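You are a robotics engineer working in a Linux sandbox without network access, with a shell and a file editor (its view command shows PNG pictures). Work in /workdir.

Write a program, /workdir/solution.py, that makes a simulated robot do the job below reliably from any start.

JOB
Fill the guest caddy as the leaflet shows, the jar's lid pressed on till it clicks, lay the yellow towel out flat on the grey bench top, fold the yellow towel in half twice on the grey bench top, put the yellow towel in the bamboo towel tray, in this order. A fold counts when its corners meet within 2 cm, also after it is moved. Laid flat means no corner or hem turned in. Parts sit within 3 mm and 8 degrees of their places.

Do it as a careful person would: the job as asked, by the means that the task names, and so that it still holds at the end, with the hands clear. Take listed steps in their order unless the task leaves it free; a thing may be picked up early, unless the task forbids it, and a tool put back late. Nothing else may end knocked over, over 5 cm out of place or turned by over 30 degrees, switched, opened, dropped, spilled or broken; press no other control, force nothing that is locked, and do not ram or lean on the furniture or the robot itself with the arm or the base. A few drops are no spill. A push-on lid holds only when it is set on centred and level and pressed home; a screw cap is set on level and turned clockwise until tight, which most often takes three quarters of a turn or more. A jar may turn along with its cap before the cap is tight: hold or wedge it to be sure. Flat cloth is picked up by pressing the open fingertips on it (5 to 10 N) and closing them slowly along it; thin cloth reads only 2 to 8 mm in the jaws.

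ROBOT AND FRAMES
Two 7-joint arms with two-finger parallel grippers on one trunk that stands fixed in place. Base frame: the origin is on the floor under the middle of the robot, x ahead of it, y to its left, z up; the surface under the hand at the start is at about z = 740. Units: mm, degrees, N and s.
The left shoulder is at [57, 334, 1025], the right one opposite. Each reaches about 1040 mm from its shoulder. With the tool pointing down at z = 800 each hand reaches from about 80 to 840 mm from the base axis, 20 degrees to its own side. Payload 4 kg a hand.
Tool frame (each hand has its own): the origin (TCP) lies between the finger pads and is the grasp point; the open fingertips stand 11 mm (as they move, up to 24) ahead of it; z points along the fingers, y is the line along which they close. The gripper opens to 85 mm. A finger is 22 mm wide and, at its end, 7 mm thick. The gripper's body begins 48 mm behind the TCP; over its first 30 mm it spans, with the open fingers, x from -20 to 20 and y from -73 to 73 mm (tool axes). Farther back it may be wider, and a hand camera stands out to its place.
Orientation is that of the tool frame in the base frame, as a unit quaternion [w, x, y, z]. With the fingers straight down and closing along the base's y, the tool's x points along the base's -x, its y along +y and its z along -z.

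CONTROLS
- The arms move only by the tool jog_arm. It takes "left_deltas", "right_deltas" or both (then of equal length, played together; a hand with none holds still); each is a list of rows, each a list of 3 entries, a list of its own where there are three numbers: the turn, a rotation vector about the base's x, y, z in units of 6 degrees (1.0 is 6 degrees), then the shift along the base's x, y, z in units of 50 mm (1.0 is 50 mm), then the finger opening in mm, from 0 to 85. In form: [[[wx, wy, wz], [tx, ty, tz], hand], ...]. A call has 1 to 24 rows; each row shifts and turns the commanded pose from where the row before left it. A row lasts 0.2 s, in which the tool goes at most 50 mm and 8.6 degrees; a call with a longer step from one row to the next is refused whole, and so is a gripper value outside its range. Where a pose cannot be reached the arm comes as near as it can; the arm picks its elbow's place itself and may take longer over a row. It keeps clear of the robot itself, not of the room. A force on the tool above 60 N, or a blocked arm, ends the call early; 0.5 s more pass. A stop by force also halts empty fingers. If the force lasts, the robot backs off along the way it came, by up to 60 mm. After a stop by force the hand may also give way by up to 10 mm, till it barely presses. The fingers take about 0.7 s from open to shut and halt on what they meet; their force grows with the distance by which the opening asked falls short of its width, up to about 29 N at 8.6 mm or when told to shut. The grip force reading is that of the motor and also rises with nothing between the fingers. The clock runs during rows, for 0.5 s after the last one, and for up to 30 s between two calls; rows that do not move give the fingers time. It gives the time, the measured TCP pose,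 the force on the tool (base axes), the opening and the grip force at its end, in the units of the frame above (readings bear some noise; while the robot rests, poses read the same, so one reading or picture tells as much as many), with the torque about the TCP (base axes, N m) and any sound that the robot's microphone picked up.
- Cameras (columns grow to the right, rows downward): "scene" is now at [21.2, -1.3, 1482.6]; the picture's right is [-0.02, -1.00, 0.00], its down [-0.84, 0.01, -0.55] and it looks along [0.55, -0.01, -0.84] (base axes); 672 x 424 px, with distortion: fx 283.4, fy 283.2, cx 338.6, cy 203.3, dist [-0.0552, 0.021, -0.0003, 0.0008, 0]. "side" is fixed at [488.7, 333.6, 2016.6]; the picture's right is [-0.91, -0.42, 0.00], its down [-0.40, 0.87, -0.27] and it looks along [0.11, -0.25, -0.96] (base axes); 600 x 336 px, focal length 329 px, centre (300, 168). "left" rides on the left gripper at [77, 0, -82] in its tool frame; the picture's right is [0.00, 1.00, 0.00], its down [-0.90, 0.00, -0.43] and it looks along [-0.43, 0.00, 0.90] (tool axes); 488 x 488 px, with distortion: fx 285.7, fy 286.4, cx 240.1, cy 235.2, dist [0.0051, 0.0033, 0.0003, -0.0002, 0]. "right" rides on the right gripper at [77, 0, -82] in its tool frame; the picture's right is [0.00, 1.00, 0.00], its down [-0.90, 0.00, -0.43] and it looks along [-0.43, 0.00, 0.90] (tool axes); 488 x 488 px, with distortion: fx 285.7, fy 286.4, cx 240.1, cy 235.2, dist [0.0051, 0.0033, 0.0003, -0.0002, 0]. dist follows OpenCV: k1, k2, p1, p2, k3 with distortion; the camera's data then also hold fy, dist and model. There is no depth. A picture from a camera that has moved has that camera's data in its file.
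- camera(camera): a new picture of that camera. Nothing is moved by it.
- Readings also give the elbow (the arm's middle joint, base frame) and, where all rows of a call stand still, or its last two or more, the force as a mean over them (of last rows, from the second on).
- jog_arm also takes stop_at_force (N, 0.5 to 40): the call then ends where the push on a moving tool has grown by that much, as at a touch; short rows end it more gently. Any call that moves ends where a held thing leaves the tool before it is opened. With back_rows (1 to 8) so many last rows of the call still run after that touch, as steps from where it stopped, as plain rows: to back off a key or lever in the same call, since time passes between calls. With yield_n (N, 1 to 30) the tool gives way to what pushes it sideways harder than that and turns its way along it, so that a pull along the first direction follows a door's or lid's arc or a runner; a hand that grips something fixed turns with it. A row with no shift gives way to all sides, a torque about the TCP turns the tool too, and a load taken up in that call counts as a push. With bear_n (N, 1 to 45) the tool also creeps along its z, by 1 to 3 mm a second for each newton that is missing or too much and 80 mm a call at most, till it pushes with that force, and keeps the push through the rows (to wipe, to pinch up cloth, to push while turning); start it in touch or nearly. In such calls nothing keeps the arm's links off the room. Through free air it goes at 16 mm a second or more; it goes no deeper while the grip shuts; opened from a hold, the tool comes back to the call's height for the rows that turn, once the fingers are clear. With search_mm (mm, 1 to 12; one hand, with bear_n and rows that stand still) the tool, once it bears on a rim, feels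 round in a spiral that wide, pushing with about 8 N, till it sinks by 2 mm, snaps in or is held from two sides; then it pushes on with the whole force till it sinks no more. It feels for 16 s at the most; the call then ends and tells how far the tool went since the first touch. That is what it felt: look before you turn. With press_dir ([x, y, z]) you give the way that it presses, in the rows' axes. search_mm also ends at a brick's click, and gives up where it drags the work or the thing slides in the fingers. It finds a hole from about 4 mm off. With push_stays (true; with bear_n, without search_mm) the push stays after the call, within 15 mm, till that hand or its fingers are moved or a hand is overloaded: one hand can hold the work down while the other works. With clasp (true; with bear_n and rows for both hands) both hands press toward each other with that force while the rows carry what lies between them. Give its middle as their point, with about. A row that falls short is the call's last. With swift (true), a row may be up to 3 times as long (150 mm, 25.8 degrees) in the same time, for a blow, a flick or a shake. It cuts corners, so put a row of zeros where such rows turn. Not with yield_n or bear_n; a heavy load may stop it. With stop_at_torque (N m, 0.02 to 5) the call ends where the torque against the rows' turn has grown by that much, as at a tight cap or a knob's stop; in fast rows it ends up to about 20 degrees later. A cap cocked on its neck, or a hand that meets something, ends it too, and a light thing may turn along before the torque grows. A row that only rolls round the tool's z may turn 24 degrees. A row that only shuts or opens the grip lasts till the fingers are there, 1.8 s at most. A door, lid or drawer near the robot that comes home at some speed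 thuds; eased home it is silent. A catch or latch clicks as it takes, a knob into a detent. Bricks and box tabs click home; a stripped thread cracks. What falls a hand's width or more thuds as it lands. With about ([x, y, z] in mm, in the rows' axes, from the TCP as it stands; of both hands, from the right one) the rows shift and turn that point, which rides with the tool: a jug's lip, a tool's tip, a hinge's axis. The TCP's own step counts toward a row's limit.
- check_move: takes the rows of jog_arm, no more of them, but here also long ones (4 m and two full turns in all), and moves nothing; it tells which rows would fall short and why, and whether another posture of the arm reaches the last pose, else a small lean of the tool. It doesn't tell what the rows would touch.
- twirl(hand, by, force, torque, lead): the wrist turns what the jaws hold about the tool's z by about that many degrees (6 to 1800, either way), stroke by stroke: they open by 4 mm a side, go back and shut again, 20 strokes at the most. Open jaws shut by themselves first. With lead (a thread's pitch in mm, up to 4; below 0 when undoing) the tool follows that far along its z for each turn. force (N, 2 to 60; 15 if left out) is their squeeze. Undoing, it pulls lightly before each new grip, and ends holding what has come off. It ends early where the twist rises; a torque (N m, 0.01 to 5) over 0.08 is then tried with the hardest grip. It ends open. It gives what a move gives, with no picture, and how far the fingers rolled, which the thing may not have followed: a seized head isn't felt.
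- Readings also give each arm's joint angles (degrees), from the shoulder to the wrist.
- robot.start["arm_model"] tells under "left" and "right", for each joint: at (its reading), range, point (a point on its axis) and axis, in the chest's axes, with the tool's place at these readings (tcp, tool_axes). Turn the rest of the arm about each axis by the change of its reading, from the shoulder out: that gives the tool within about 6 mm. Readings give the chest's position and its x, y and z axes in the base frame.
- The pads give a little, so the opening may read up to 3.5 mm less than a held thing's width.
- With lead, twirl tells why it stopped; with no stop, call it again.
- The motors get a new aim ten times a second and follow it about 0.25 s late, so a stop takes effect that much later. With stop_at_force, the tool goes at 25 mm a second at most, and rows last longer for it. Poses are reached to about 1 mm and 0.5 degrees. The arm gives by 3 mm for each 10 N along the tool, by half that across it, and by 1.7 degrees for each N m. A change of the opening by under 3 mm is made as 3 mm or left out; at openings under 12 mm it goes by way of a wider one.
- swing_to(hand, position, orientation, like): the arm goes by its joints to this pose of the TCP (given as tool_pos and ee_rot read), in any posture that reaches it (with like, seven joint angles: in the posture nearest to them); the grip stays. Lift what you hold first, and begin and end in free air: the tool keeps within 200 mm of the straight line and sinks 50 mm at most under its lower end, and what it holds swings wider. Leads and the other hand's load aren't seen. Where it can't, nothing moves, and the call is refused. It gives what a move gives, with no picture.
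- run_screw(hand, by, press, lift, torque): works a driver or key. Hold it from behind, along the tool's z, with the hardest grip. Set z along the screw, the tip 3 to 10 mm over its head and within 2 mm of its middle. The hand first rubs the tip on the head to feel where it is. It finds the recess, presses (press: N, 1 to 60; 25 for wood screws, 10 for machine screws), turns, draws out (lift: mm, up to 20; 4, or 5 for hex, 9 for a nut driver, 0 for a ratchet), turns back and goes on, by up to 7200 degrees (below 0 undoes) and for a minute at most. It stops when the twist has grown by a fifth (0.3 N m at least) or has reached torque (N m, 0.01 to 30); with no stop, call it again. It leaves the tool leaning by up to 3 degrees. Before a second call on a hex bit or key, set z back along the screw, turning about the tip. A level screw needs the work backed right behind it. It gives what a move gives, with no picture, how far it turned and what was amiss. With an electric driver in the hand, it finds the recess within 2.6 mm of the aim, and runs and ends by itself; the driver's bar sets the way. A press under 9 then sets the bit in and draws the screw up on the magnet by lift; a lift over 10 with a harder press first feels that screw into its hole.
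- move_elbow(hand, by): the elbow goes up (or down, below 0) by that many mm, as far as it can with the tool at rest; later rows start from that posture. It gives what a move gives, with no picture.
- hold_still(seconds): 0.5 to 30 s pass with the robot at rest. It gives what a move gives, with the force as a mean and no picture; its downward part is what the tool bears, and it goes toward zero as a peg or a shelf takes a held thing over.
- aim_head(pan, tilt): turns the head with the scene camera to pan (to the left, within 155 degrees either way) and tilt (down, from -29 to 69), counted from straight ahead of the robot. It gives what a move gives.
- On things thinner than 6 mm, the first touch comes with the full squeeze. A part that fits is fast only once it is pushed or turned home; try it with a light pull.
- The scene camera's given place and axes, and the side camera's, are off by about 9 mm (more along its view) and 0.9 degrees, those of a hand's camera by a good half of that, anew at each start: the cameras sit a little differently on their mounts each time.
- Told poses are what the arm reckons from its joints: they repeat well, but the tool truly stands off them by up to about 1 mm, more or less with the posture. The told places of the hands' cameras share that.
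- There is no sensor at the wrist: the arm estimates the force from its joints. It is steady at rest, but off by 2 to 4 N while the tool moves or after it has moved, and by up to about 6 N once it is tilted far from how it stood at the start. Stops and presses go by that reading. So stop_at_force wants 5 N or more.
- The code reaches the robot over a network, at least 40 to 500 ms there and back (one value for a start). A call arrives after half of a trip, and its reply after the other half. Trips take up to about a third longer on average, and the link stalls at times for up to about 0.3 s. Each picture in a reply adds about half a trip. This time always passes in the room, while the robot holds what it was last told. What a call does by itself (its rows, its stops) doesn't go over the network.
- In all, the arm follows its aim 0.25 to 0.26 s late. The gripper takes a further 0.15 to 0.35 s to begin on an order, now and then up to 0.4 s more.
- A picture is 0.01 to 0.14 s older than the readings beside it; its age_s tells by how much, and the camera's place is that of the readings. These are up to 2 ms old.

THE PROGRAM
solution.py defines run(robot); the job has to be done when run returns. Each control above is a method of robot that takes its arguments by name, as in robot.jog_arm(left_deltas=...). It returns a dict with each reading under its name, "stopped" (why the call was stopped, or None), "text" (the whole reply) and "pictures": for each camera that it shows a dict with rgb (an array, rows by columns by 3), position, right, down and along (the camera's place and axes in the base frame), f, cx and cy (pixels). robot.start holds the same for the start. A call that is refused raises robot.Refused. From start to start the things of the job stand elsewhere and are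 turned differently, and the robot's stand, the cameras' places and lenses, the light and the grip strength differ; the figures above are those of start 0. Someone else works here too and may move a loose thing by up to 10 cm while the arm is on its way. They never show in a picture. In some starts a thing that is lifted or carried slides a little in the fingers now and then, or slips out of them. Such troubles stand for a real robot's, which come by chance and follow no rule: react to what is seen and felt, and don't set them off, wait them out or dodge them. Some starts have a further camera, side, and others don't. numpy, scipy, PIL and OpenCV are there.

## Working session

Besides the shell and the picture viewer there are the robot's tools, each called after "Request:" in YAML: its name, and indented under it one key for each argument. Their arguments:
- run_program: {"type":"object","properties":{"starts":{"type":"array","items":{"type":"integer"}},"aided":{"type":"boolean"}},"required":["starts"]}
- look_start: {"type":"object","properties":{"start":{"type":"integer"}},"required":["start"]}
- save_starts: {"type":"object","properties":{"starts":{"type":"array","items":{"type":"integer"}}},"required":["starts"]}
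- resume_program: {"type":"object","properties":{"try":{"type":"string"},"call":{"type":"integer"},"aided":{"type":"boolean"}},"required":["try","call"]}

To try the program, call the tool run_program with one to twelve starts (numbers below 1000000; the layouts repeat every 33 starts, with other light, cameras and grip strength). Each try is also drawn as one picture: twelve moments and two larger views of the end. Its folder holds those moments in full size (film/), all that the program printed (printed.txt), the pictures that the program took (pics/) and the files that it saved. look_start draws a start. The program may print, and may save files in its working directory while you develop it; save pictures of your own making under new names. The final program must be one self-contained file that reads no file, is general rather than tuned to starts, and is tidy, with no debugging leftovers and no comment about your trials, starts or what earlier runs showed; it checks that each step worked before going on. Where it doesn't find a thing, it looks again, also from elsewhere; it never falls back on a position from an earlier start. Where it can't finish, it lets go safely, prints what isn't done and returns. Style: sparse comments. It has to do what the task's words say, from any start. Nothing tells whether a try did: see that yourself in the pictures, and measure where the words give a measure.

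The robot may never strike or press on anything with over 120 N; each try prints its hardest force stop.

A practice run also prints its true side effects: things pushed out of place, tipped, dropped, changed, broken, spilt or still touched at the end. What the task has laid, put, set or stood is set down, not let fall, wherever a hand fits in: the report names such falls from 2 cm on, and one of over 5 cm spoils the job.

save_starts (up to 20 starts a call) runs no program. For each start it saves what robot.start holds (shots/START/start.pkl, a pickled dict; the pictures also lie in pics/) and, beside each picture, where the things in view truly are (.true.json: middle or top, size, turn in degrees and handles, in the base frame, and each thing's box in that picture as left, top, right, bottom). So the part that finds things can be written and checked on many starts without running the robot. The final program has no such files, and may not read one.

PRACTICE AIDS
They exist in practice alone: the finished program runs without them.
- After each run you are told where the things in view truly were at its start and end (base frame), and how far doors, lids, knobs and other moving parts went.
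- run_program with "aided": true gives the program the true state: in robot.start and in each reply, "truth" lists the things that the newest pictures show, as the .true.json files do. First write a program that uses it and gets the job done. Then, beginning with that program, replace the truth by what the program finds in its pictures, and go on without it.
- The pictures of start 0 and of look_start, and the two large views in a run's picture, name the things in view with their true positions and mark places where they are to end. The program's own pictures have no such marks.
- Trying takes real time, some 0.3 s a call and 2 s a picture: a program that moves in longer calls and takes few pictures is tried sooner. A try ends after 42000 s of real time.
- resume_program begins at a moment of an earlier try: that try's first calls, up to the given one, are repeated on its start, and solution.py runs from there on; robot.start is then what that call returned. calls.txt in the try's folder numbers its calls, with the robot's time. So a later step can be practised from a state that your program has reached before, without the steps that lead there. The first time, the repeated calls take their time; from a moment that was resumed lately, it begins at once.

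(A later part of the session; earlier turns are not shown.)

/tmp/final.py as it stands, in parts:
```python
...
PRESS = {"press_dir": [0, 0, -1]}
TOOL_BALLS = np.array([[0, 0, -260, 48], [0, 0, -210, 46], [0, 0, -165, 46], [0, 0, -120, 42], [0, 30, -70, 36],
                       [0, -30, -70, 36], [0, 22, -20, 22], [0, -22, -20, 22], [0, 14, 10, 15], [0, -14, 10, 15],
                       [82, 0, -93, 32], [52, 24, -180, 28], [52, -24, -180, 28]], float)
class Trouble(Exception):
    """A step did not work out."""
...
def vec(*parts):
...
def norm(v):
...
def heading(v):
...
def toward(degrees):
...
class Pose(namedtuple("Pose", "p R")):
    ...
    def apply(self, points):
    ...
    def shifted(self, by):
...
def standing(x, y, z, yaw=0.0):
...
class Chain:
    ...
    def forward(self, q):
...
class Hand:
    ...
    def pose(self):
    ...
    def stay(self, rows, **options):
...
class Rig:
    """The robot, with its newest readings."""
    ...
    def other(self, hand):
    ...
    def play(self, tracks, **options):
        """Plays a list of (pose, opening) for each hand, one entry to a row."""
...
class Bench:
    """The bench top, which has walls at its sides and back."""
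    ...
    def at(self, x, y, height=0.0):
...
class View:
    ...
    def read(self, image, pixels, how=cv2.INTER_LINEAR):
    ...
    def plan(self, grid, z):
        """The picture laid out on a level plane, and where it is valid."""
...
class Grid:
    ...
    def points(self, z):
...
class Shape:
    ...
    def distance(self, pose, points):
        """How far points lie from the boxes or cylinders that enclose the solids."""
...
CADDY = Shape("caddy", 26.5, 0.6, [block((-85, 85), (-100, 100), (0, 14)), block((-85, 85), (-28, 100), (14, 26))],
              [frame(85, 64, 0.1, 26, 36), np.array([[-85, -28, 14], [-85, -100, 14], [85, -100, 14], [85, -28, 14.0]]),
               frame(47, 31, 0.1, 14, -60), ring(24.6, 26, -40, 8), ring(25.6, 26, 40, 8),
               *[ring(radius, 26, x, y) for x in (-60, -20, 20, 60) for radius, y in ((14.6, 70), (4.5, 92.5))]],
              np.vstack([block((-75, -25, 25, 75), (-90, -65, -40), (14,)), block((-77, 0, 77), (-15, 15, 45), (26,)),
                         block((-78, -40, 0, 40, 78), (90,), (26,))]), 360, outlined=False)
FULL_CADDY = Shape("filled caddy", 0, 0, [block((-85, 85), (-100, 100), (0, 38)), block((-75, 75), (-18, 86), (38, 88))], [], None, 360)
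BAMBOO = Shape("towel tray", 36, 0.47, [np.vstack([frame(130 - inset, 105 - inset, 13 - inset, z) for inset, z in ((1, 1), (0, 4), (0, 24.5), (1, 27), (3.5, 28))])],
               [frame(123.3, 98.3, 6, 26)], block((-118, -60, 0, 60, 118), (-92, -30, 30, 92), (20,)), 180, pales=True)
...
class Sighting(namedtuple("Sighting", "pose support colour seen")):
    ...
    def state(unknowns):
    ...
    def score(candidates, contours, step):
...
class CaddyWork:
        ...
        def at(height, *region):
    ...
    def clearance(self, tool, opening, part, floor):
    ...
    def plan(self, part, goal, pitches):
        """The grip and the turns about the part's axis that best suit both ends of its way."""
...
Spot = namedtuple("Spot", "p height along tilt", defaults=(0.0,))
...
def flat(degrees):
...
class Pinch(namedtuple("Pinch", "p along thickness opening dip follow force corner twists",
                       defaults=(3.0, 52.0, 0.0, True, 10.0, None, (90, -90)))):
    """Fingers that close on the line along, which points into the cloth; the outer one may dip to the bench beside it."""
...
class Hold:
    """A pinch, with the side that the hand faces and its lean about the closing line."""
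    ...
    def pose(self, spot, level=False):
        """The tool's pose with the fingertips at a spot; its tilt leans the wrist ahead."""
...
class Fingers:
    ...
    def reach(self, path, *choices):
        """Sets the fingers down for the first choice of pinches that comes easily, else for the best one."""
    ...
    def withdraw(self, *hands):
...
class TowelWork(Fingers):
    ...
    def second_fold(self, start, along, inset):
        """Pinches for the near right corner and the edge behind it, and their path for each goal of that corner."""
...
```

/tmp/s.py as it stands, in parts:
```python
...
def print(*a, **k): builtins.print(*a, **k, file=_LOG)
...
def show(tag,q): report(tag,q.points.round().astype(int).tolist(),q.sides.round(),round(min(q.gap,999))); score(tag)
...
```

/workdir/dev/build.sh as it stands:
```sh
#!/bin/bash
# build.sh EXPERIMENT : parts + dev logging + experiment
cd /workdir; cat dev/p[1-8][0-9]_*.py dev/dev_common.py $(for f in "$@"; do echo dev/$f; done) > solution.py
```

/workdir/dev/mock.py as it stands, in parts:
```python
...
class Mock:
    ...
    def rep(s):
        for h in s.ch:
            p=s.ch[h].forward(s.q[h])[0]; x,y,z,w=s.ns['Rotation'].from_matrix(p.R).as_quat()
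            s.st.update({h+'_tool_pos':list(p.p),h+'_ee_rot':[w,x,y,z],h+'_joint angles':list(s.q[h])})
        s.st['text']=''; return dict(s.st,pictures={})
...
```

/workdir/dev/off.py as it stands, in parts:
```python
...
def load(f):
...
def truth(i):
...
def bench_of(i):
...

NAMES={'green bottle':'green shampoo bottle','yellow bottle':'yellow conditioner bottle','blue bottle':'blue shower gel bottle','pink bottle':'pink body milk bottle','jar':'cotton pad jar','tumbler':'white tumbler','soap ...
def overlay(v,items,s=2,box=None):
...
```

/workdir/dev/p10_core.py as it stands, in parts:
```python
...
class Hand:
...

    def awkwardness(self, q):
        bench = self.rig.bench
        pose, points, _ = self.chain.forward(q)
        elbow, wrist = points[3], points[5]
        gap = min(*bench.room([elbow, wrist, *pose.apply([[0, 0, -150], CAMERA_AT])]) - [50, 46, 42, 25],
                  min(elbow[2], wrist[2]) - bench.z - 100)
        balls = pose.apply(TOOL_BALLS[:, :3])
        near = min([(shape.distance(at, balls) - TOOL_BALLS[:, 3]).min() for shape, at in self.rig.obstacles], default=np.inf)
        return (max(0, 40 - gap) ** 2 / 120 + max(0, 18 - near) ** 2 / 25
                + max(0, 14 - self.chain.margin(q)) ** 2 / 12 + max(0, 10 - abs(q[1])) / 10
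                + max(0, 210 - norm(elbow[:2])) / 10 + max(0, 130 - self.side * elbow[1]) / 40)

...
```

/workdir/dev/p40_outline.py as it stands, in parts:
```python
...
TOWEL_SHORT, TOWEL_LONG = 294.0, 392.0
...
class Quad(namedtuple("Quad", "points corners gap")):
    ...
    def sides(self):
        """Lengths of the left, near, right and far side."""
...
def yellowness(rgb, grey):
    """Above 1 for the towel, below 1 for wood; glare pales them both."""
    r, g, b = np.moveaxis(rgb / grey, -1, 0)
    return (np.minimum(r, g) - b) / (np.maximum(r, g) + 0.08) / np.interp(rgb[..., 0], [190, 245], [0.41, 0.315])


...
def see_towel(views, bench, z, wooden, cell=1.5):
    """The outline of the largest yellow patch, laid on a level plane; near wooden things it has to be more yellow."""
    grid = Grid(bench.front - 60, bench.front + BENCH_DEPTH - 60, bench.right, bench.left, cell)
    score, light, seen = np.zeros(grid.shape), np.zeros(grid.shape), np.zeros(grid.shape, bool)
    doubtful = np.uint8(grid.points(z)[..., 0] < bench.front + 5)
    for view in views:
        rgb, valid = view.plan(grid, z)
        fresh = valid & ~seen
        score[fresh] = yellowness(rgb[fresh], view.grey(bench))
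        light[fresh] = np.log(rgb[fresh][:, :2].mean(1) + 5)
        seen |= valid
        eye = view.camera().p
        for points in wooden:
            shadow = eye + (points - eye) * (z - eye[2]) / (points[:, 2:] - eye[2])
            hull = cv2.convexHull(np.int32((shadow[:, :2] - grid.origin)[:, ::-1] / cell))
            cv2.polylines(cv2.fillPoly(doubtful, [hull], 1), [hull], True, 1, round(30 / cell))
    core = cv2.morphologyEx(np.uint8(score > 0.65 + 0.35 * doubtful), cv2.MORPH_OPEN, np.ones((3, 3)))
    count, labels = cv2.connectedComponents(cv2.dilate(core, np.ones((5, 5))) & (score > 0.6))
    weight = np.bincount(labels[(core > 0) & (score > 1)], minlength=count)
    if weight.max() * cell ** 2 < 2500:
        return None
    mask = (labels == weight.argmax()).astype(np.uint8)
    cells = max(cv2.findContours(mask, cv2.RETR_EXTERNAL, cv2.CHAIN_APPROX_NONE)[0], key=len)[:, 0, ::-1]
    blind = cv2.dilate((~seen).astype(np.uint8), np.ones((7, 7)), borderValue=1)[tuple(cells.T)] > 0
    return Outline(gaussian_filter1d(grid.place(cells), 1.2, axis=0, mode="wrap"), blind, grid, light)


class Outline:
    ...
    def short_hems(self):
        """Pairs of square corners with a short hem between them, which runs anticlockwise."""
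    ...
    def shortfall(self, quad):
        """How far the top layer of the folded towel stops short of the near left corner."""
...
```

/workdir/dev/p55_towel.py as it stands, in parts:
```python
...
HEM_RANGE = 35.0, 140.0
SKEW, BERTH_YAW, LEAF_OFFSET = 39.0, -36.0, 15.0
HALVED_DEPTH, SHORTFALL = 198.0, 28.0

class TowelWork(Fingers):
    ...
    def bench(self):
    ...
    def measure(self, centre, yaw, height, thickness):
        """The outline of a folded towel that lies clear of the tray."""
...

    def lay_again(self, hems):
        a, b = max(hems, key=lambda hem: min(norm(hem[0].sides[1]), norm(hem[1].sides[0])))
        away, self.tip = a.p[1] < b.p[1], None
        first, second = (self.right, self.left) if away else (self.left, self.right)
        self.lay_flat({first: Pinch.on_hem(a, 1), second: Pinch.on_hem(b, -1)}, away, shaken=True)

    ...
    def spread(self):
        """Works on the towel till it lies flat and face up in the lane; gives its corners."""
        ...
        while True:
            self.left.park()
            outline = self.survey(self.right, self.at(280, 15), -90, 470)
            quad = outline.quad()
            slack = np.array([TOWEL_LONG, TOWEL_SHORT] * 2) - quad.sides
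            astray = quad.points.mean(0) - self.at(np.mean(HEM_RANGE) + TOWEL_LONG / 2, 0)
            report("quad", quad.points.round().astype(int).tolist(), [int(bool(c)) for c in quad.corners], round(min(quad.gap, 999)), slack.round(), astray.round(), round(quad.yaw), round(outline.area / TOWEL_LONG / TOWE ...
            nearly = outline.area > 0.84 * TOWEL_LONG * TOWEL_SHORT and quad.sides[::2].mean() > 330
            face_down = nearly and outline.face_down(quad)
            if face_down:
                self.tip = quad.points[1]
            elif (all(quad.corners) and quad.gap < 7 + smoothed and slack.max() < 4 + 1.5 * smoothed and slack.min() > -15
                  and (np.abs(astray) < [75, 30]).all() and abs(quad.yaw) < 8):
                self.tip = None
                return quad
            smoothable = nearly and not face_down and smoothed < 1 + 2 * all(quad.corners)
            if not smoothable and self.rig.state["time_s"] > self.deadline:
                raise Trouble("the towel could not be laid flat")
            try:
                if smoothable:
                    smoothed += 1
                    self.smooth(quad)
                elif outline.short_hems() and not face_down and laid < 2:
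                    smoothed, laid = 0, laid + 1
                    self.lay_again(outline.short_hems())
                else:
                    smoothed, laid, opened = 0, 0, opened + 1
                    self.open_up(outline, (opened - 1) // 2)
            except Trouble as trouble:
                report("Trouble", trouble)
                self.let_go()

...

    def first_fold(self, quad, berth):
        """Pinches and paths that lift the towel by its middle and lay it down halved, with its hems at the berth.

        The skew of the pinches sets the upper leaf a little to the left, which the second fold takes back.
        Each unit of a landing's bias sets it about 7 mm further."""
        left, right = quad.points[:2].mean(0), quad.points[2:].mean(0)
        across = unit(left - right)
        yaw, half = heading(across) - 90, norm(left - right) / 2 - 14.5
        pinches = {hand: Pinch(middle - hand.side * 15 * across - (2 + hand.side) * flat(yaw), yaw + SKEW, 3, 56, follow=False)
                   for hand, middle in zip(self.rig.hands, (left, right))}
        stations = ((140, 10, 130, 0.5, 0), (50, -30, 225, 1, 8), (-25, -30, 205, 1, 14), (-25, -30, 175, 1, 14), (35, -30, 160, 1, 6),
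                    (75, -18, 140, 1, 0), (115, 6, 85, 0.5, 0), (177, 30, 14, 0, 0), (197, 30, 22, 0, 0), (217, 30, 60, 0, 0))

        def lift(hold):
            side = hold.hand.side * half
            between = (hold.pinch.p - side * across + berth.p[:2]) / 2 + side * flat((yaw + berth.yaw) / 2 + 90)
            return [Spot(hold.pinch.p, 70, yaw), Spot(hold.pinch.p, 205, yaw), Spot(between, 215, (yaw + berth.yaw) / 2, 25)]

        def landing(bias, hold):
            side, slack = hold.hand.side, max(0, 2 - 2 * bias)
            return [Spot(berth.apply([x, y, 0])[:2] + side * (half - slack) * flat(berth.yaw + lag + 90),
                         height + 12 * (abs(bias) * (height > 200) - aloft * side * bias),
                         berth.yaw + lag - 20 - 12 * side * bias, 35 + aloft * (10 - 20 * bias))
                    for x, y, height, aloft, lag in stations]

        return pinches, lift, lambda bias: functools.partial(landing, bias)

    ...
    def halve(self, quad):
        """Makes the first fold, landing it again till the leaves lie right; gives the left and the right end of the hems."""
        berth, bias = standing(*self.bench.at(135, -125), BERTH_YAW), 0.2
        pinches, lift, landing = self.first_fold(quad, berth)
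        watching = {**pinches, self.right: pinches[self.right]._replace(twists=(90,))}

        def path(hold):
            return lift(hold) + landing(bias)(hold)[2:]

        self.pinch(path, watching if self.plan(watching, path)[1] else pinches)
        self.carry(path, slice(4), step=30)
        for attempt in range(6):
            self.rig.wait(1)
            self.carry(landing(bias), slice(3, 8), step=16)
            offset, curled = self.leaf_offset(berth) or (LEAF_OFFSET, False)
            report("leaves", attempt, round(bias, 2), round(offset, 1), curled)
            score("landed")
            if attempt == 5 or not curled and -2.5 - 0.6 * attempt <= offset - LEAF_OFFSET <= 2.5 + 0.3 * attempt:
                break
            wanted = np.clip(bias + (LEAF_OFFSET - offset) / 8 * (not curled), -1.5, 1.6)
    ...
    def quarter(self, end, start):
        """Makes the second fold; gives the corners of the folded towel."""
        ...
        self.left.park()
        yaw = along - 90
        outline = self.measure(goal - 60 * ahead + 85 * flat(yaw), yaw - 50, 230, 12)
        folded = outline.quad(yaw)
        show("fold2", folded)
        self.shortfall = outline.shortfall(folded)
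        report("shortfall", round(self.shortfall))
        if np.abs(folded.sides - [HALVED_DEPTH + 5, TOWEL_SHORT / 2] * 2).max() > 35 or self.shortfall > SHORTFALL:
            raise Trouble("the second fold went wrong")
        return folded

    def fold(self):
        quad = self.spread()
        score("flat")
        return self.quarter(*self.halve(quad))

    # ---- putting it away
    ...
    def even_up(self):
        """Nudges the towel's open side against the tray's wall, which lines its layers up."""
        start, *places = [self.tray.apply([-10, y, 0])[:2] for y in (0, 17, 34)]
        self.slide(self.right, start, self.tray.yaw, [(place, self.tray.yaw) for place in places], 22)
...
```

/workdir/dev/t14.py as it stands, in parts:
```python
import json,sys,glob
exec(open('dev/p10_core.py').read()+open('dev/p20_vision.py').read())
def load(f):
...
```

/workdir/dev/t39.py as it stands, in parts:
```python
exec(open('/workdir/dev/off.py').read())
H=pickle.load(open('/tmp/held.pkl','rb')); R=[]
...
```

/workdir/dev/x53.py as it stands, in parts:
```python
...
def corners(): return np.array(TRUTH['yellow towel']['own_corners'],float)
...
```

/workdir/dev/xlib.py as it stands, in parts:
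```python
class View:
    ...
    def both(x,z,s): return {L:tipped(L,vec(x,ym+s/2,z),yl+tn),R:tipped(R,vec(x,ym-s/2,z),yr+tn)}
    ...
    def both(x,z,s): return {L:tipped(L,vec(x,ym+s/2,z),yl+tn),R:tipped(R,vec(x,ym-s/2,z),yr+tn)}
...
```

```bash
cd /workdir; grep -h '> caddy caddy' runs/077_start1076/log.txt | cut -c1-100 | tail -2; python3 - <<'E'
exec(open('dev/off.py').read())
def report(*a): pass
class R: pass
r=R(); r.start=pickle.load(open('shots/20/start.pkl','rb'))
rig=Rig(r); rig.bench=Bench(212,563,740.)
rig.state['left_joint angles']=[-32,6,-30,107,3,68,101]; rig.state['right_joint angles']=[-15,15,-47,90,8,72,22]
for h in rig.hands:
    p=h.chain.forward(h.joints)[0]; x,y,z,w=Rotation.from_matrix(p.R).as_quat(); rig.state[h.name+'_tool_pos']=p.p; rig.state[h.name+'_ee_rot']=[w,x,y,z]
w=TowelWork(rig,standing(499.7,117.7,740,-115.5))
end,start=vec(456.6,13.2),vec(271.2,-237.5); along=heading(end-start)
pinches,path_to=w.second_fold(start,along,23)
print('plan',w.plan(pinches,path_to(end))[0], CADDY.size, FULL_CADDY.size)
for lean in (0,16,-16,30):
    hold=Hold(rig.left,pinches[rig.left],-90,lean)
    print(lean,[round(float((FULL_CADDY.distance(w.caddy,hold.pose(s).apply(TOOL_BALLS[:,:3]))-TOOL_BALLS[:,3]).min())) for s in path_to(end)(hold)])
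ob=rig.obstacles; rig.obstacles=[]
c,ch=w.plan(pinches,path_to(end)); print('no obstacles',c,ch and [(h.hand.name,h.twist,h.lean) for h,_ in ch])
for i in range(33):
    t=truth(i); print(i,np.round(t['walnut guest caddy']['centre'][:2]-bench_of(i).at(0,0)[:2]),round(t['walnut guest caddy']['yaw']),end='; ')
E
```

```text
  > caddy caddy [499.8 117.8 753. ] yaw -115.5 q 0.96 0.63 0.33 err [-0.2 -0.2  0. ] tilt 0 | [-0.1 
  > caddy caddy [499.7 117.7 753. ] yaw -115.5 q 0.94 0.63 0.31 err [-0.3 -0.3  0. ] tilt 0 | [-0.2 
plan inf [ 85. 100.  26.] [ 85. 100.  88.]
0 [196, 162, 132, 62, 0, -13, 98]
16 [192, 158, 129, 59, -3, -15, 99]
-16 [201, 165, 135, 67, 7, -6, 100]
30 [189, 153, 123, 58, -1, -13, 100]
no obstacles 3.0833400548528855 [('right', 90, 0), ('left', -90, 0)]
0 [387. 152.] -128; 1 [429. 149.] 8; 2 [393. 148.] -1; 3 [293. 181.] -66; 4 [359. 168.] 158; 5 [319. 155.] -112; 6 [368. 173.] 163; 7 [398. 121.] -171; 8 [387. 171.] 23; 9 [343. 162.] 177; 10 [426. 189.] 169; 11 [404. 200.] -112; 12 [397. 157.] -125; 13 [337. 148.] 172; 14 [389. 180.] -137; 15 [389. 170.] -33; 16 [401. 146.] -7; 17 [341. 159.] 47; 18 [401. 189.] 152; 19 [359. 158.] -85; 20 [290. 128.] -116; 21 [386. 186.] 21; 22 [394. 179.] 139; 23 [337. 179.] -172; 24 [402. 156.] 156; 25 [389. 169.] -174; 26 [377. 180.] -48; 27 [441. 177.] -7; 28 [387. 186.] -162; 29 [391. 169.] 115; 30 [314. 157.] -49; 31 [313. 154.] 28; 32 [358. 130.] 15; 
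```

```bash
cd /workdir; python3 - <<'E'
import re
p='dev/p40_outline.py'; s=open(p).read()
old=s[s.index('    core = cv2.morphologyEx'):s.index('    mask = (labels')]
new='''    for sure in (1.0, 0.85):
        core = cv2.morphologyEx(np.uint8(score > np.where(doubtful, sure, 0.65)), cv2.MORPH_OPEN, np.ones((3, 3)))
        count, labels = cv2.connectedComponents(cv2.dilate(core, np.ones((5, 5))) & (score > 0.6))
        weight = np.bincount(labels[(core > 0) & (score > sure)], minlength=count)
        if weight.max() * cell ** 2 > 2500:
            break
    else:
        return None
'''
s=s.replace(old,new).replace('"""Above 1 for the towel, below 1 for wood; glare pales them both."""','"""Mostly above 1 for the towel and below 1 for wood; glare pales them both."""')
open(p,'w').write(s)

p='dev/p55_towel.py'; s=open(p).read()
def sub(a,b):
    global s
    assert s.count(a)==1,a
    s=s.replace(a,b)
sub('39.0, -36.0, 15.0','39.0, -36.0, 14.0')
sub('HALVED_DEPTH, SHORTFALL = 198.0, 28.0','HALVED_DEPTH, LOOSE, SHORTFALL = 198.0, 16.0, 28.0')
sub('''        berth, bias = standing(*self.bench.at(135, -125), BERTH_YAW), 0.2
''','''        berth, bias = self.berth(), 0.0
''')
sub('''    def first_fold(self, quad, berth):''','''    def berth(self):
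        """Where the halved towel's hems are to lie: well within reach, with room for a hand beside the caddy."""
        for y in range(-125, -180, -10):
            if FULL_CADDY.distance(self.caddy, self.bench.at(240, y + 142, 20)[None])[0] > 45:
                break
        return standing(*self.bench.at(135, y), BERTH_YAW)

    def first_fold(self, quad, berth):''')
sub('-2.5 - 0.6 * attempt <= offset - LEAF_OFFSET <= 2.5 + 0.3 * attempt','-2 - 0.6 * attempt <= offset - LEAF_OFFSET <= 2 + 0.4 * attempt')
sub('''    def lay_again(self, hems):
        a, b = max(hems, key=lambda hem: min(norm(hem[0].sides[1]), norm(hem[1].sides[0])))
''','''    def lay_again(self, hems, rank):
        hems = sorted(hems, key=lambda hem: min(norm(hem[0].sides[1]), norm(hem[1].sides[0])), reverse=True)
        a, b = hems[rank % len(hems)]
''')
sub('''                elif outline.short_hems() and not face_down and laid < 2:
                    smoothed, laid = 0, laid + 1
                    self.lay_again(outline.short_hems())
''','''                elif outline.short_hems() and not face_down and not halved and laid < 2:
                    smoothed, laid = 0, laid + 1
                    self.lay_again(outline.short_hems(), laid - 1)
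''')
sub('''            face_down = nearly and outline.face_down(quad)
''','''            halved = outline.area < 0.6 * TOWEL_LONG * TOWEL_SHORT and quad.gap < 15
            face_down = nearly and outline.face_down(quad)
''')
sub('for y in (0, 17, 34)]','for y in (0, 13, 27)]')
sub('''        yaw = along - 90
        outline = self.measure(goal - 60 * ahead + 85 * flat(yaw), yaw - 50, 230, 12)
        folded = outline.quad(yaw)
        show("fold2", folded)
        self.shortfall = outline.shortfall(folded)
        report("shortfall", round(self.shortfall))
        if np.abs(folded.sides - [HALVED_DEPTH + 5, TOWEL_SHORT / 2] * 2).max() > 35 or self.shortfall > SHORTFALL:
            raise Trouble("the second fold went wrong")
        return folded

    def fold(self):
        quad = self.spread()
        score("flat")
        return self.quarter(*self.halve(quad))
''','''        return self.examine(goal, along - 90)

    def examine(self, corner, yaw):
        """Measures the folded towel, whose open corner is near a place; gives its corners."""
        outline = self.measure(corner + 85 * flat(yaw) + 60 * flat(yaw - 90), yaw - 50, 230, 12)
        folded = outline.quad(yaw)
        show("fold2", folded)
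        self.shortfall = outline.shortfall(folded)
        report("shortfall", round(self.shortfall))
        if np.abs(folded.sides - [HALVED_DEPTH + 5, TOWEL_SHORT / 2] * 2).max() > 35:
            raise Trouble("the second fold went wrong")
        return folded

    def tighten(self, quad):
        """Holds the bare strip of the lowest layer with one finger and draws the top layer toward it with the other."""
        hand, back = self.right, quad.yaw - 90
        pinch = Pinch(quad.points[1] + 22 * flat(quad.yaw) + 25 * flat(back), back, 17, 36, 6.5, force=8)
        try:
            self.reach(lambda _: [Spot(pinch.p, 20, back)], {hand: pinch})
            hand.stay(6, bear_n=pinch.force, **PRESS)
            self.rig.play({hand: [(hand.pose.shifted(-2 * went * toward(back)), pinch.opening - 4 * shut)
                                  for went, shut in zip((0, 1, 2, 3, 3, 3), (1, 2, 3, 3, 3, 3))]}, bear_n=pinch.force, **PRESS)
        except Trouble as trouble:
            report("Trouble", trouble)
        self.withdraw(hand)
        return self.examine(quad.points[1], quad.yaw)

    def fold(self):
        quad = self.spread()
        score("flat")
        quad = self.quarter(*self.halve(quad))
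        for _ in range(2):
            if LOOSE <= self.shortfall <= SHORTFALL + 4:
                quad = self.tighten(quad)
        if self.shortfall > SHORTFALL:
            raise Trouble("the top layer stops short of the corner")
        return quad
''')
open(p,'w').write(s)
E
python3 - <<'E'
exec(open('dev/off.py').read())
class W: pass
for i in range(33):
    t=truth(i); w=W(); w.bench=bench_of(i); c=t['walnut guest caddy']; w.caddy=standing(*c['centre'][:2],740,c['yaw']); tr=t['bamboo towel tray']; tp=standing(*tr.get('centre',tr.get('top'))[:2],740,tr['yaw'])
    b=TowelWork.berth(w); y=b.p[1]-w.bench.middle
    cl=BAMBOO.distance(tp,np.array([b.apply([x,-150,10]) for x in (0,100,205)]+[b.apply([205,0,10])])).min()
    print(i,round(y),round(float(FULL_CADDY.distance(w.caddy,w.bench.at(240,17,20)[None])[0])),'tray',round(cl),end='; ')
E
grep -h 'LAY fold2\|LAY t[0-9]' runs/077_*/log.txt | cut -c1-70,100-140
```

```text
0 -125 112 tray 66; 1 -125 121 tray 66; 2 -125 74 tray 66; 3 -125 46 tray 66; 4 -125 85 tray 66; 5 -125 73 tray 66; 6 -125 87 tray 66; 7 -125 87 tray 66; 8 -125 110 tray 66; 9 -125 51 tray 66; 10 -125 123 tray 66; 11 -125 146 tray 66; 12 -125 120 tray 66; 13 -135 43 tray 56; 14 -125 135 tray 66; 15 -125 109 tray 66; 16 -125 76 tray 66; 17 -125 88 tray 66; 18 -125 127 tray 66; 19 -125 55 tray 66; 20 -135 37 tray 56; 21 -125 112 tray 66; 22 -125 123 tray 66; 23 -125 58 tray 66; 24 -125 93 tray 66; 25 -125 87 tray 66; 26 -125 111 tray 66; 27 -125 126 tray 66; 28 -125 108 tray 66; 29 -125 101 tray 66; 30 -125 48 tray 66; 31 -135 44 tray 56; 32 -125 58 tray 66; LAY fold2    +7+15 +0,  -3 +5+11,  +1 +2+17, S17 L1 [-184  443  743] t
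LAY t36/6    +7+17 +0,  -3 +5+11,  +1 +3+17, S18 L1 [-177  451  743] t
LAY t36/10   +8+17 +0,  -3 +5+10,  +2 +6+17, S19 L1 [-168  460  743] t
LAY fold2    -7+12 +2,  -4 +7 +9,  -2 +1+22, S14 L1 [-199  436  743] t
LAY t52/6    -6+12 +1,  -5 +7 +9,  -1 +5+21, S13 L1 [-193  443  743] t
LAY t36/6    -5+15 +0,  -4+12 +7,  -1+13+21, S16 L1 [-191  447  743] t
LAY fold2    -6+19 +0,  -9+15 +8,  -1+12+17, S20 L1 [-193  433  743] t
LAY t36/10   -5+21 +0,  -8+15 +9,  -2+14+17, S21 L1 [-186  444  743] t
LAY fold2    -2+16 +3,  -2+16 +9,  -3 +5+16, S16 L1 [-200  429  743] t
LAY t52/6    -1+17 +0,  -1+17 +6,  -2 +7+17, S17 L1 [-196  435  743] t
LAY t36/6    -2+17 +0,  -2+17 +6, -14 -5+14, S25 L1 [-188  444  743] t
LAY fold2    -9+10 +1,  -7 +7 +9,  -1 -6+17, S18 L1 [-189  436  743] t
LAY t36/6    -8+11 +1,  -7 +8 +9,  +2 +1+16, S13 L1 [-183  442  743] t
LAY t36/10   -8+12 +0,  -8 +9 +8,  -6 +4+16, S14 L1 [-177  447  743] t
LAY fold2    -4+13 +0,  -1 +4+11,  +5 -2+18, S17 L1 [-211  427  743] t
LAY t36/6    -4+14 +0,  -1 +4+11,  +6 +0+18, S17 L1 [-205  436  743] t
LAY t36/10   -4+15 +0,  -2 +5+11,  +6 +1+18, S17 L1 [-196  445  743] t
LAY fold2    -4+10 +5,  +1 +5+11,  -0 -4+17, S15 L1 [-189  441  743] t
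LAY t52/6    -4+11 +4,  +1 +5+11,  +2 -1+18, S13 L1 [-183  448  743] t
LAY t36/6    -4+11 +4,  +2 +4+11,  +2 +3+19, S12 L1 [-176  455  743] t
LAY fold2    -9+13 +0,  -5 +7+11,  -0 -1+26, S17 L1 [-188  437  743] t
LAY t36/6    -6+14 +0,  -6 +7+11,  -1 +3+27, S15 L1 [-184  441  743] t
LAY t36/10   -8+14 +0,  -7+10 +8, -10 +2+21, S16 L1 [-175  450  743] t
LAY fold2   -10+19 +8,  -8+19+16, +10 +5+19, S24 L1 [-195  437  743] t
LAY t36/10   -6+18 +3,  -5+18 +9, +11 +7+20, S20 L1 [-190  445  743] t
```

```bash
cd /workdir; python3 - <<'E'
p='dev/p55_towel.py'; s=open(p).read()
a=s.index('        for y in range(-125, -180, -10):'); b=s.index('    def first_fold')
s=s[:a]+'''        for y in range(-125, -180, -10):
            berth = standing(*self.bench.at(135, y), BERTH_YAW)
            start, end = berth.apply([[0, -130, 0], [0, 180, 0]])[:, :2]
            pinches, path_to = self.second_fold(start, BERTH_YAW + 90, 23)
            hold = Hold(self.left, pinches[self.left], -90, 0)
            if min(self.left.clearance(hold.pose(spot)) for spot in path_to(end)(hold)) > 14:
                break
        return berth

'''+s[b:]
open(p,'w').write(s)
p='dev/p10_core.py'; s=open(p).read()
old='''        balls = pose.apply(TOOL_BALLS[:, :3])
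        near = min([(shape.distance(at, balls) - TOOL_BALLS[:, 3]).min() for shape, at in self.rig.obstacles], default=np.inf)
        return (max(0, 40 - gap) ** 2 / 120 + max(0, 18 - near) ** 2 / 25
'''
assert old in s
s=s.replace(old,'''        return (max(0, 40 - gap) ** 2 / 120 + max(0, 18 - self.clearance(pose)) ** 2 / 25
''').replace('''    def awkwardness(self, q):''','''    def clearance(self, pose):
        balls = pose.apply(TOOL_BALLS[:, :3])
        return min([(shape.distance(at, balls) - TOOL_BALLS[:, 3]).min() for shape, at in self.rig.obstacles], default=np.inf)

    def awkwardness(self, q):''')
open(p,'w').write(s)
E
python3 - <<'E'
exec(open('dev/off.py').read())
def report(*a): pass
class R: pass
r=R(); r.start=pickle.load(open('shots/20/start.pkl','rb'))
rig=Rig(r)
for i in range(33):
    t=truth(i); rig.bench=bench_of(i); c=t['walnut guest caddy']; w=TowelWork(rig,standing(*c['centre'][:2],740,c['yaw']))
    b=w.berth(); start,end=b.apply([[0,-130,0],[0,180,0]])[:,:2]; pinches,path_to=w.second_fold(start,54,23); hold=Hold(w.left,pinches[w.left],-90,0)
    print(i,round(b.p[1]-w.bench.middle),round(min(w.left.clearance(hold.pose(s)) for s in path_to(end)(hold))),'front',round(w.bench.front),end='; ')
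E
echo; grep -h 'LAY fold2\|LAY t[0-9]' runs/077_*/log.txt | sed 's/L1 .*top//' | cut -c1-90
```

```text
0 -125 36 front 210; 1 -125 59 front 210; 2 -125 19 front 210; 3 -125 22 front 210; 4 -125 28 front 210; 5 -125 19 front 210; 6 -125 31 front 210; 7 -125 24 front 210; 8 -125 48 front 210; 9 -135 21 front 210; 10 -125 47 front 210; 11 -125 68 front 210; 12 -125 42 front 210; 13 -145 21 front 210; 14 -125 50 front 210; 15 -125 57 front 210; 16 -125 21 front 260; 17 -125 26 front 210; 18 -125 42 front 210; 19 -125 15 front 210; 20 -165 17 front 210; 21 -125 52 front 210; 22 -125 43 front 210; 23 -125 17 front 210; 24 -125 31 front 210; 25 -125 26 front 210; 26 -125 54 front 210; 27 -125 68 front 210; 28 -125 35 front 210; 29 -125 32 front 210; 30 -155 16 front 210; 31 -165 18 front 210; 32 -165 17 front 210; 
LAY fold2    +7+15 +0,  -3 +5+11,  +1 +2+17, S17  776.0 sh 11
LAY t36/6    +7+17 +0,  -3 +5+11,  +1 +3+17, S18  775.0 sh 10
LAY t36/10   +8+17 +0,  -3 +5+10,  +2 +6+17, S19  775.0 sh 9
LAY fold2    -7+12 +2,  -4 +7 +9,  -2 +1+22, S14  771.0 sh 13
LAY t52/6    -6+12 +1,  -5 +7 +9,  -1 +5+21, S13  772.0 sh 0
LAY t36/6    -5+15 +0,  -4+12 +7,  -1+13+21, S16  771.0 sh 0
LAY fold2    -6+19 +0,  -9+15 +8,  -1+12+17, S20  774.0 sh 0
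LAY t36/10   -5+21 +0,  -8+15 +9,  -2+14+17, S21  773.0 sh 0
LAY fold2    -2+16 +3,  -2+16 +9,  -3 +5+16, S16  775.0 sh 0
LAY t52/6    -1+17 +0,  -1+17 +6,  -2 +7+17, S17  774.0 sh 0
LAY t36/6    -2+17 +0,  -2+17 +6, -14 -5+14, S25  770.0 sh 23
LAY fold2    -9+10 +1,  -7 +7 +9,  -1 -6+17, S18  772.0 sh 16
LAY t36/6    -8+11 +1,  -7 +8 +9,  +2 +1+16, S13  772.0 sh 12
LAY t36/10   -8+12 +0,  -8 +9 +8,  -6 +4+16, S14  771.0 sh 7
LAY fold2    -4+13 +0,  -1 +4+11,  +5 -2+18, S17  774.0 sh 14
LAY t36/6    -4+14 +0,  -1 +4+11,  +6 +0+18, S17  774.0 sh 13
LAY t36/10   -4+15 +0,  -2 +5+11,  +6 +1+18, S17  774.0 sh 12
LAY fold2    -4+10 +5,  +1 +5+11,  -0 -4+17, S15  776.0 sh 13
LAY t52/6    -4+11 +4,  +1 +5+11,  +2 -1+18, S13  776.0 sh 7
LAY t36/6    -4+11 +4,  +2 +4+11,  +2 +3+19, S12  776.0 sh 0
LAY fold2    -9+13 +0,  -5 +7+11,  -0 -1+26, S17  772.0 sh 17
LAY t36/6    -6+14 +0,  -6 +7+11,  -1 +3+27, S15  771.0 sh 8
LAY t36/10   -8+14 +0,  -7+10 +8, -10 +2+21, S16  770.0 sh 11
LAY fold2   -10+19 +8,  -8+19+16, +10 +5+19, S24  779.0 sh 24
LAY t36/10   -6+18 +3,  -5+18 +9, +11 +7+20, S20  779.0 sh 16
```

```bash
cd /workdir; python3 - <<'E'
p='dev/p40_outline.py'; s=open(p).read()
old=s[s.index('    for sure in (1.0, 0.85):'):s.index('    mask = (labels')]
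new='''    core = cv2.morphologyEx(np.uint8(score > 0.65 + 0.35 * doubtful), cv2.MORPH_OPEN, np.ones((3, 3)))
    count, labels = cv2.connectedComponents(cv2.dilate(core, np.ones((5, 5))) & (score > 0.6))
    for sure in (1.0, 0.9, 0.8):
        weight = np.bincount(labels[(core > 0) & (score > sure)], minlength=count)
        if weight.max() * cell ** 2 > 2500 / sure ** 4:
            break
    else:
        return None
'''
s=s.replace(old,new).replace('2500 / sure ** 4','2500')
open(p,'w').write(s)
p='dev/p55_towel.py'; s=open(p).read()
s=s.replace('for spot in path_to(end)(hold)) > 14:','for spot in path_to(end)(hold)) > 12:'); open(p,'w').write(s)
E
cat dev/mockall.sh; nproc; dev/build.sh x8.py x40.py; (timeout 200 dev/mockall.sh fake40.py 20 32 > /tmp/mockall.out 2>&1; grep -H 'LIMIT\|ARMS\|Error\|Trouble\|> plan' /tmp/mock_20.txt /tmp/mock_32.txt | cut -c1-150 | head -40)
```

```text
#!/bin/bash
# mockall.sh FAKE [starts] : plans of all layouts with the kinematic mock
cd /workdir; cat solution.py dev/$1 > /tmp/s.py; shift
one(){ V=0 N=$1 python3 dev/mock.py $1 /tmp/s.py > /tmp/mock_$1.txt 2>&1; }; export -f one
echo ${@:-$(seq 0 32)} | tr ' ' '\n' | OMP_NUM_THREADS=1 xargs -P2 -I{} bash -c 'one {}'
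2
/tmp/mock_20.txt:  > plan green bottle (1.9, 0.0, (0, 0, 48), 'pitch', 0, 'yaw', 60, 34, 0)
/tmp/mock_20.txt:  > plan yellow bottle (1.8, 0.0, (0, 0, 48), 'pitch', 12, 'yaw', 75, 49, 0)
/tmp/mock_20.txt:  > plan blue bottle (1.9, 0.0, (0, 0, 48), 'pitch', 12, 'yaw', 15, 49, 0)
/tmp/mock_20.txt:  > plan pink bottle (1.9, 0.0, (0, 0, 48), 'pitch', 12, 'yaw', 45, 49, 0)
/tmp/mock_20.txt:  > plan jar (1.7, 0.0, (0, 0, 35), 'pitch', 12, 'yaw', 135, 139, 3)
/tmp/mock_20.txt:  > plan tumbler (1.0, 0.0, (0, 0, 62), 'pitch', 0, 'yaw', -180, -176, 0)
/tmp/mock_20.txt:  > plan lid (0.7, 0.0, (0, 0, 12.5), 'pitch', 0, 'yaw', 120, 124, 0)
/tmp/mock_20.txt:  > plan soap dish (2.3, 0.0, (0, 28, 12.8), 'pitch', 12, 'yaw', 86, 64, 0)
/tmp/mock_20.txt:  > plan soap (7.8, 0.0, (0, 0, 17), 'pitch', 0, 'yaw', 176, 154, 2)
/tmp/mock_20.txt:  > plan 1.5 [('right', 90, 0, 36, array([ 567. , -252.8]))]
/tmp/mock_20.txt:  > plan 2.1 [('left', 90, 0, 36, array([548.9, -92.8]))]
/tmp/mock_20.txt:  > plan 1.4 [('right', 90, 0, 52.0, array([ 487.6, -132.9]))]
/tmp/mock_20.txt:  > plan 2.9 [('right', 90, 0, 0, array([ 344. , -296.6])), ('left', 90, 0, 0, array([344. , -50.7]))]
/tmp/mock_20.txt:  > plan 1.5 [('right', 90, 0, 0, array([ 601. , -296.6])), ('left', 90, 0, 0, array([601. , -50.7]))]
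/tmp/mock_20.txt:  > plan 1.9 [('right', 90, 0, 52.0, array([ 381. , -309.7])), ('left', 90, 0, 52.0, array([381. , -37.7]))]
/tmp/mock_20.txt:  > plan 6.6 [('right', 90, -16, 56, array([ 545. , -305.7])), ('left', 90, 0, 56, array([543. , -41.7]))]
/tmp/mock_20.txt:  > plan 2.3 [('right', 90, 0, 78, array([ 409.8, -331.6])), ('left', -90, 0, 78, array([ 292.5, -246.4]))]
/tmp/mock_20.txt:  > plan 0.0 [('right', -90, 0, 72, array([ 469.1, -138.6]))]
/tmp/mock_20.txt:  > plan 0.0 [('right', 90, 0, 66, array([ 630., -277.]))]
/tmp/mock_20.txt:  > plan 0.0 [('right', -90, 0, 72, array([ 620., -450.]))]
/tmp/mock_32.txt:  > plan green bottle (2.9, 0.0, (0, 0, 48), 'pitch', 12, 'yaw', 60, 120, 0)
/tmp/mock_32.txt:  > plan yellow bottle (3.9, 0.0, (0, 0, 48), 'pitch', 12, 'yaw', 60, 15, 0)
/tmp/mock_32.txt:  > plan blue bottle (1.3, 0.0, (0, 0, 48), 'pitch', 12, 'yaw', 15, 15, 0)
/tmp/mock_32.txt:  > plan pink bottle (1.4, 0.0, (0, 0, 48), 'pitch', 12, 'yaw', 30, 15, 2)
/tmp/mock_32.txt:  > plan jar (1.6, 0.0, (0, 0, 35), 'pitch', 12, 'yaw', 120, 120, 0)
/tmp/mock_32.txt:  > plan tumbler (0.6, 0.0, (0, 0, 62), 'pitch', 0, 'yaw', 75, 75, 0)
/tmp/mock_32.txt:  > plan lid (0.8, 0.0, (0, 0, 12.5), 'pitch', 0, 'yaw', 135, 135, 0)
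/tmp/mock_32.txt:  > plan soap dish (3.0, 0.0, (0, 28, 12.8), 'pitch', 12, 'yaw', 88, -165, 0)
/tmp/mock_32.txt:  > plan soap (6.8, 0.0, (0, 0, 17), 'pitch', 0, 'yaw', 88, 15, 0)
/tmp/mock_32.txt:  > plan 3.1 [('right', 90, 0, 36, array([527. , -76.8]))]
/tmp/mock_32.txt:  > plan 2.2 [('left', 90, 0, 36, array([358.1,  72.4]))]
/tmp/mock_32.txt:  > plan 3.0 [('right', -90, 0, 52.0, array([487.6, -31.1]))]
/tmp/mock_32.txt:  > plan 2.6 [('right', -90, 0, 0, array([ 344. , -194.8])), ('left', -90, 0, 0, array([344. ,  51.1]))]
/tmp/mock_32.txt:  > plan 1.5 [('right', -90, 0, 0, array([ 601. , -194.8])), ('left', -90, 0, 0, array([601. ,  51.1]))]
/tmp/mock_32.txt:  > plan 2.5 [('right', -90, 0, 52.0, array([ 381. , -207.9])), ('left', -90, 0, 52.0, array([381. ,  64.1]))]
/tmp/mock_32.txt:  > plan 4.1 [('right', 90, -16, 56, array([ 545. , -203.9])), ('left', -90, 0, 56, array([543. ,  60.1]))]
/tmp/mock_32.txt:  > plan 1.0 [('right', 90, 0, 78, array([ 409.8, -231.6])), ('left', -90, 0, 78, array([ 292.5, -146.4]))]
/tmp/mock_32.txt:  > plan 0.0 [('right', -90, 0, 72, array([469.1, -38.6]))]
/tmp/mock_32.txt:  > plan 0.0 [('right', 90, 0, 66, array([ 630., -177.]))]
/tmp/mock_32.txt:  > plan 0.0 [('right', -90, 0, 72, array([ 620., -350.]))]
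```

```bash
cd /workdir; cat dev/fake40.py | head -60; grep -n -B4 -A3 'no outline' runs/077_start1063/log.txt | cut -c1-170 | head -30; grep -h '> quad\|marks' runs/077_start1063/log.txt | cut -c1-170
```

```text
def _true(sh):
    t=TRUTH[NAMES[sh.name]]; return standing(*t['centre'][:2],t['foot_top_z'][0],t['yaw'] if sh.period else 0)
LYING={int(k):v for k,v in [a.split(':') for a in os.environ.get('LY','').split()]}
def search(sh,views,rest,centre=None,*a,**k):
    if centre is not None and sh is not CADDY: return Sighting(rest.shifted(centre*[1,1,0]),1,1,1)
    if sh.size[2]>40 and os.environ.get('LY2'):
        r=np.random.default_rng(START+int(sh.hue)); b=RIG[0].bench
        return Sighting(standing(*b.at(r.uniform(120,260),r.uniform(150,480))[:2],0,r.uniform(0,360))@Pose(vec(-sh.size[2]/2,0,740+sh.size[0]),turn(Y,90)),1,1,1) if sh.name==os.environ['LY2'] else Sighting(_true(sh),1,1,1)
    return Sighting(_true(sh),1,1,1)
def fit(sh,pose,*a,**k): return Sighting(pose,1,1,1)
def find_bench(*v):
    b=TRUTH['grey bench top']['top']; return Bench(b[0]-390,b[1]+570,740.)
_sg=Hand.set_grip
def _set(h,o):
    _sg(h,o)
    if o==0: h.rig.state['left_opening']=W[0]
Hand.set_grip=_set
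CaddyWork.holding=lambda s,g: True
CaddyWork.clicked=lambda s: s.hand.pose.p[2]<830 or getattr(s,'_c',0) 
_pl=CaddyWork.press_lid
def _pl2(s): s._c=0; CaddyWork.clicked=lambda s: True; _pl(s)
CaddyWork.press_lid=_pl2
_plan=CaddyWork.choose; W=[0]
def _p(s,part,aside):
    t=_plan(s,part,aside); W[0]=t.grip.width; return t
CaddyWork.choose=_p
SHOW_TOWEL=False
_n=[0]; B=[]
def _poly(pts):
    pts=np.array(pts,float); rim=np.vstack([np.linspace(a,b,200)[:-1] for a,b in zip(pts,np.roll(pts,-1,0))]); return Outline(rim,np.zeros(len(rim)),Grid(0,900,-700,700,3),np.zeros((301,467)))
_s8=search
def search(shape,views,*a,**k): return Sighting(standing(*views[0].hand.rig.bench.at(420,-440)),1,1,1) if shape is BAMBOO else _s8(shape,views,*a,**k)
def fit(shape,pose,*a,**k): return Sighting(pose,1,1,1)
def _survey(w,hand,centre,yaw,height,thickness=3,whole=True,glare=0):
    w.glance(hand,centre,yaw,height); i=_n[0]; _n[0]+=1; at=w.at
    rect=lambda x0,x1,y0,y1:_poly([at(x1,y1),at(x0,y1),at(x0,y0),at(x1,y0)])
    if i==0:
        c=vec(TRUTH['yellow towel']['own_corners'][2][:2]); return _poly([c,c+100*flat(15),c+[220,120],c+[150,200],c+[60,190],c+100*flat(105)])
    if i==1:
        A=w.holds[w.right].place; h=heading(centre-A); t=A+455*flat(h); return _poly([A,t+110*flat(h-135),t,t+110*flat(h+135)])
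    if i==2: return _poly([at(70,235),at(70,-255),at(305,235-176)])
    if i==3: return rect(110,490,-147,147)
    if i==4: return rect(35,415,-147,147) 
    if i==5: return _poly([at(532,110),at(495,147),at(140,147),at(140,-147),at(532,-147)])
    if i==6: return rect(35,427,-147,147) if START%2 else rect(140,532,-147,147)
    P=standing(*w.bench.at(135,-125),BERTH_YAW); rr=lambda x0,x1,y0,y1:_poly(P.apply([(x1,y1,0),(x0,y1,0),(x0,y0,0),(x1,y0,0)])[:,:2])
    if i==7: return rr(0,200,-153,153)
    if thickness==12 and yaw!=-60: return rr(0,205,-10,150)
    x,y=(vec(centre) if thickness==12 else w.tray.p[:2])-at(0,0)
    return rect(x-102,x+102,y-80,y+80)
TowelWork.survey=_survey

def see_towel(*a,**k): return None

_k=[0]
def _lo(w,berth):
    _k[0]+=1; e=berth.inverse().apply(w.right.pose.apply(CAMERA_AT)); print('eye',e.round()); return ((1 if START%2 else 26) if _k[0]<3 else 15,False)
TowelWork.leaf_offset=_lo
434-#292 hold_ t=618.5 w=4082 {'seconds': 1} l [ 384.7  350.  1020.6] j[-36   7 -35 106   4  69 100] F[-1.4  1.3  0.5] o85.0 r [ 350.7   31.3 1265.3] j[ 60  14  17  51  -
435-#293 jog_a t=623.2 w=4145  r [ 306.  -444.6  781. ] j[  7  34  24 132   0  26  57] F[1.3 3.9 6.9] o5.9  
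436-#294 jog_a t=626.4 w=4189  l [ 351.9 -105.3 1069.8] j[ 28  33 -46  67  18  83  40] F[-2.   1.   0.3] o85.0  
437-#295 camera left ('[[305, -94, 747], [310, -268, 743], [364, -436, 758], [372, -351, 743]]', 0.4, 782.0)
438:   no outline
439-#296 jog_a t=629.0 w=4228  l [ 584.5  -85.  1138.6] j[ 22  44 -44  34  25  89  64] F[-2.4  0.8 -0.2] o85.0  
440-#297 camera left ('[[305, -94, 747], [310, -268, 743], [364, -436, 758], [372, -351, 743]]', 0.4, 782.0)
441:   no outline
442-#298 jog_a t=636.1 w=4333  l [ 439.7 -246.7 1139.8] j[ 41  43 -41  37  25  82  45] F[-0.5  0.6  0.4] o85.0  
443-#299 camera left ('[[305, -94, 747], [310, -268, 743], [364, -436, 758], [372, -351, 743]]', 0.4, 782.0)
444-   outline area 38794 blind 0.00 [ 252. -449.] a38 s13/14 [ 270. -431.] a91 s46/17 [ 320. -429.] a85 s48/37 [ 359. -375.] a93 s24/24 [ 373. -350.] a87 s35/29 [ 374. -
  > quad [[866, -98], [712, -16], [640, -256], [697, -268]] [1, 1, 1, 0] 28 [217.  44. 334.  54.] [230.  16.] -24 0.28
  > quad [[676, -3], [632, -24], [505, -575], [526, -570]] [1, 0, 1, 0] 119 [ 343. -271.  371. -293.] [  86. -118.] 22 0.48
  > quad [[678, -2], [661, -10], [499, -579], [530, -580]] [1, 0, 0, 0] 999 [ 373. -298.  361. -302.] [  93. -117.] 8 0.5
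  > quad [[671, -33], [659, -9], [491, -520], [499, -521]] [0, 1, 0, 0] 149 [ 365. -244.  384. -223.] [ 81. -96.] -52 0.5
  > quad [[368, -148], [299, -103], [246, -463], [366, -462]] [0, 0, 0, 0] 65 [309. -70. 272. -19.] [-179. -119.] -13 0.4
  > quad [[714, -39], [345, -53], [373, -354], [715, -296]] [0, 1, 1, 1] 43 [23. -9. 45. 37.] [ 38. -10.] 6 0.84
  > quad [[634, -28], [277, -29], [271, -325], [632, -330]] [1, 1, 1, 1] 13 [35. -2. 31. -8.] [-45.  -3.] 0 0.9
  > marks [0.108, 0.001, 0.001, 0.0]
  > quad [[747, -24], [367, -27], [362, -325], [745, -326]] [1, 1, 1, 1] 4 [12. -4.  9. -8.] [57. -0.] 0 0.99
  > marks [0.147, 0.0, 0.001, 0.001]
  > quad [[630, -18], [249, -24], [252, -324], [633, -320]] [1, 1, 1, 1] 8 [11. -5. 11. -7.] [-58.   4.] 1 0.98
  > marks [0.104, 0.001, 0.003, 0.002]
  > quad [[747, -25], [365, -29], [367, -329], [750, -326]] [1, 1, 1, 1] 4 [ 9. -6.  8. -7.] [59. -2.] 1 0.99
  > marks [0.149, 0.001, 0.002, 0.0]
  > quad [[637, -27], [277, -28], [271, -328], [633, -330]] [1, 1, 1, 1] 9 [33. -7. 29. -9.] [-44.  -3.] 0 0.92
  > marks [0.105, 0.002, 0.002, 0.002]
  > quad [[747, -27], [368, -28], [366, -325], [748, -324]] [1, 1, 1, 1] 4 [12. -3. 10. -4.] [59. -1.] 0 0.99
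  > marks [0.147, 0.001, 0.002, 0.0]
  > quad [[630, -25], [251, -25], [248, -325], [630, -327]] [1, 1, 1, 1] 6 [13. -7. 10. -8.] [-59.  -0.] 0 0.98
  > marks [0.102, 0.001, 0.002, 0.001]
  > quad [[746, -25], [365, -25], [364, -327], [747, -325]] [1, 1, 1, 1] 3 [11. -7.  9. -6.] [57. -0.] 0 0.99
  > marks [0.15, -0.001, 0.0, 0.001]
```

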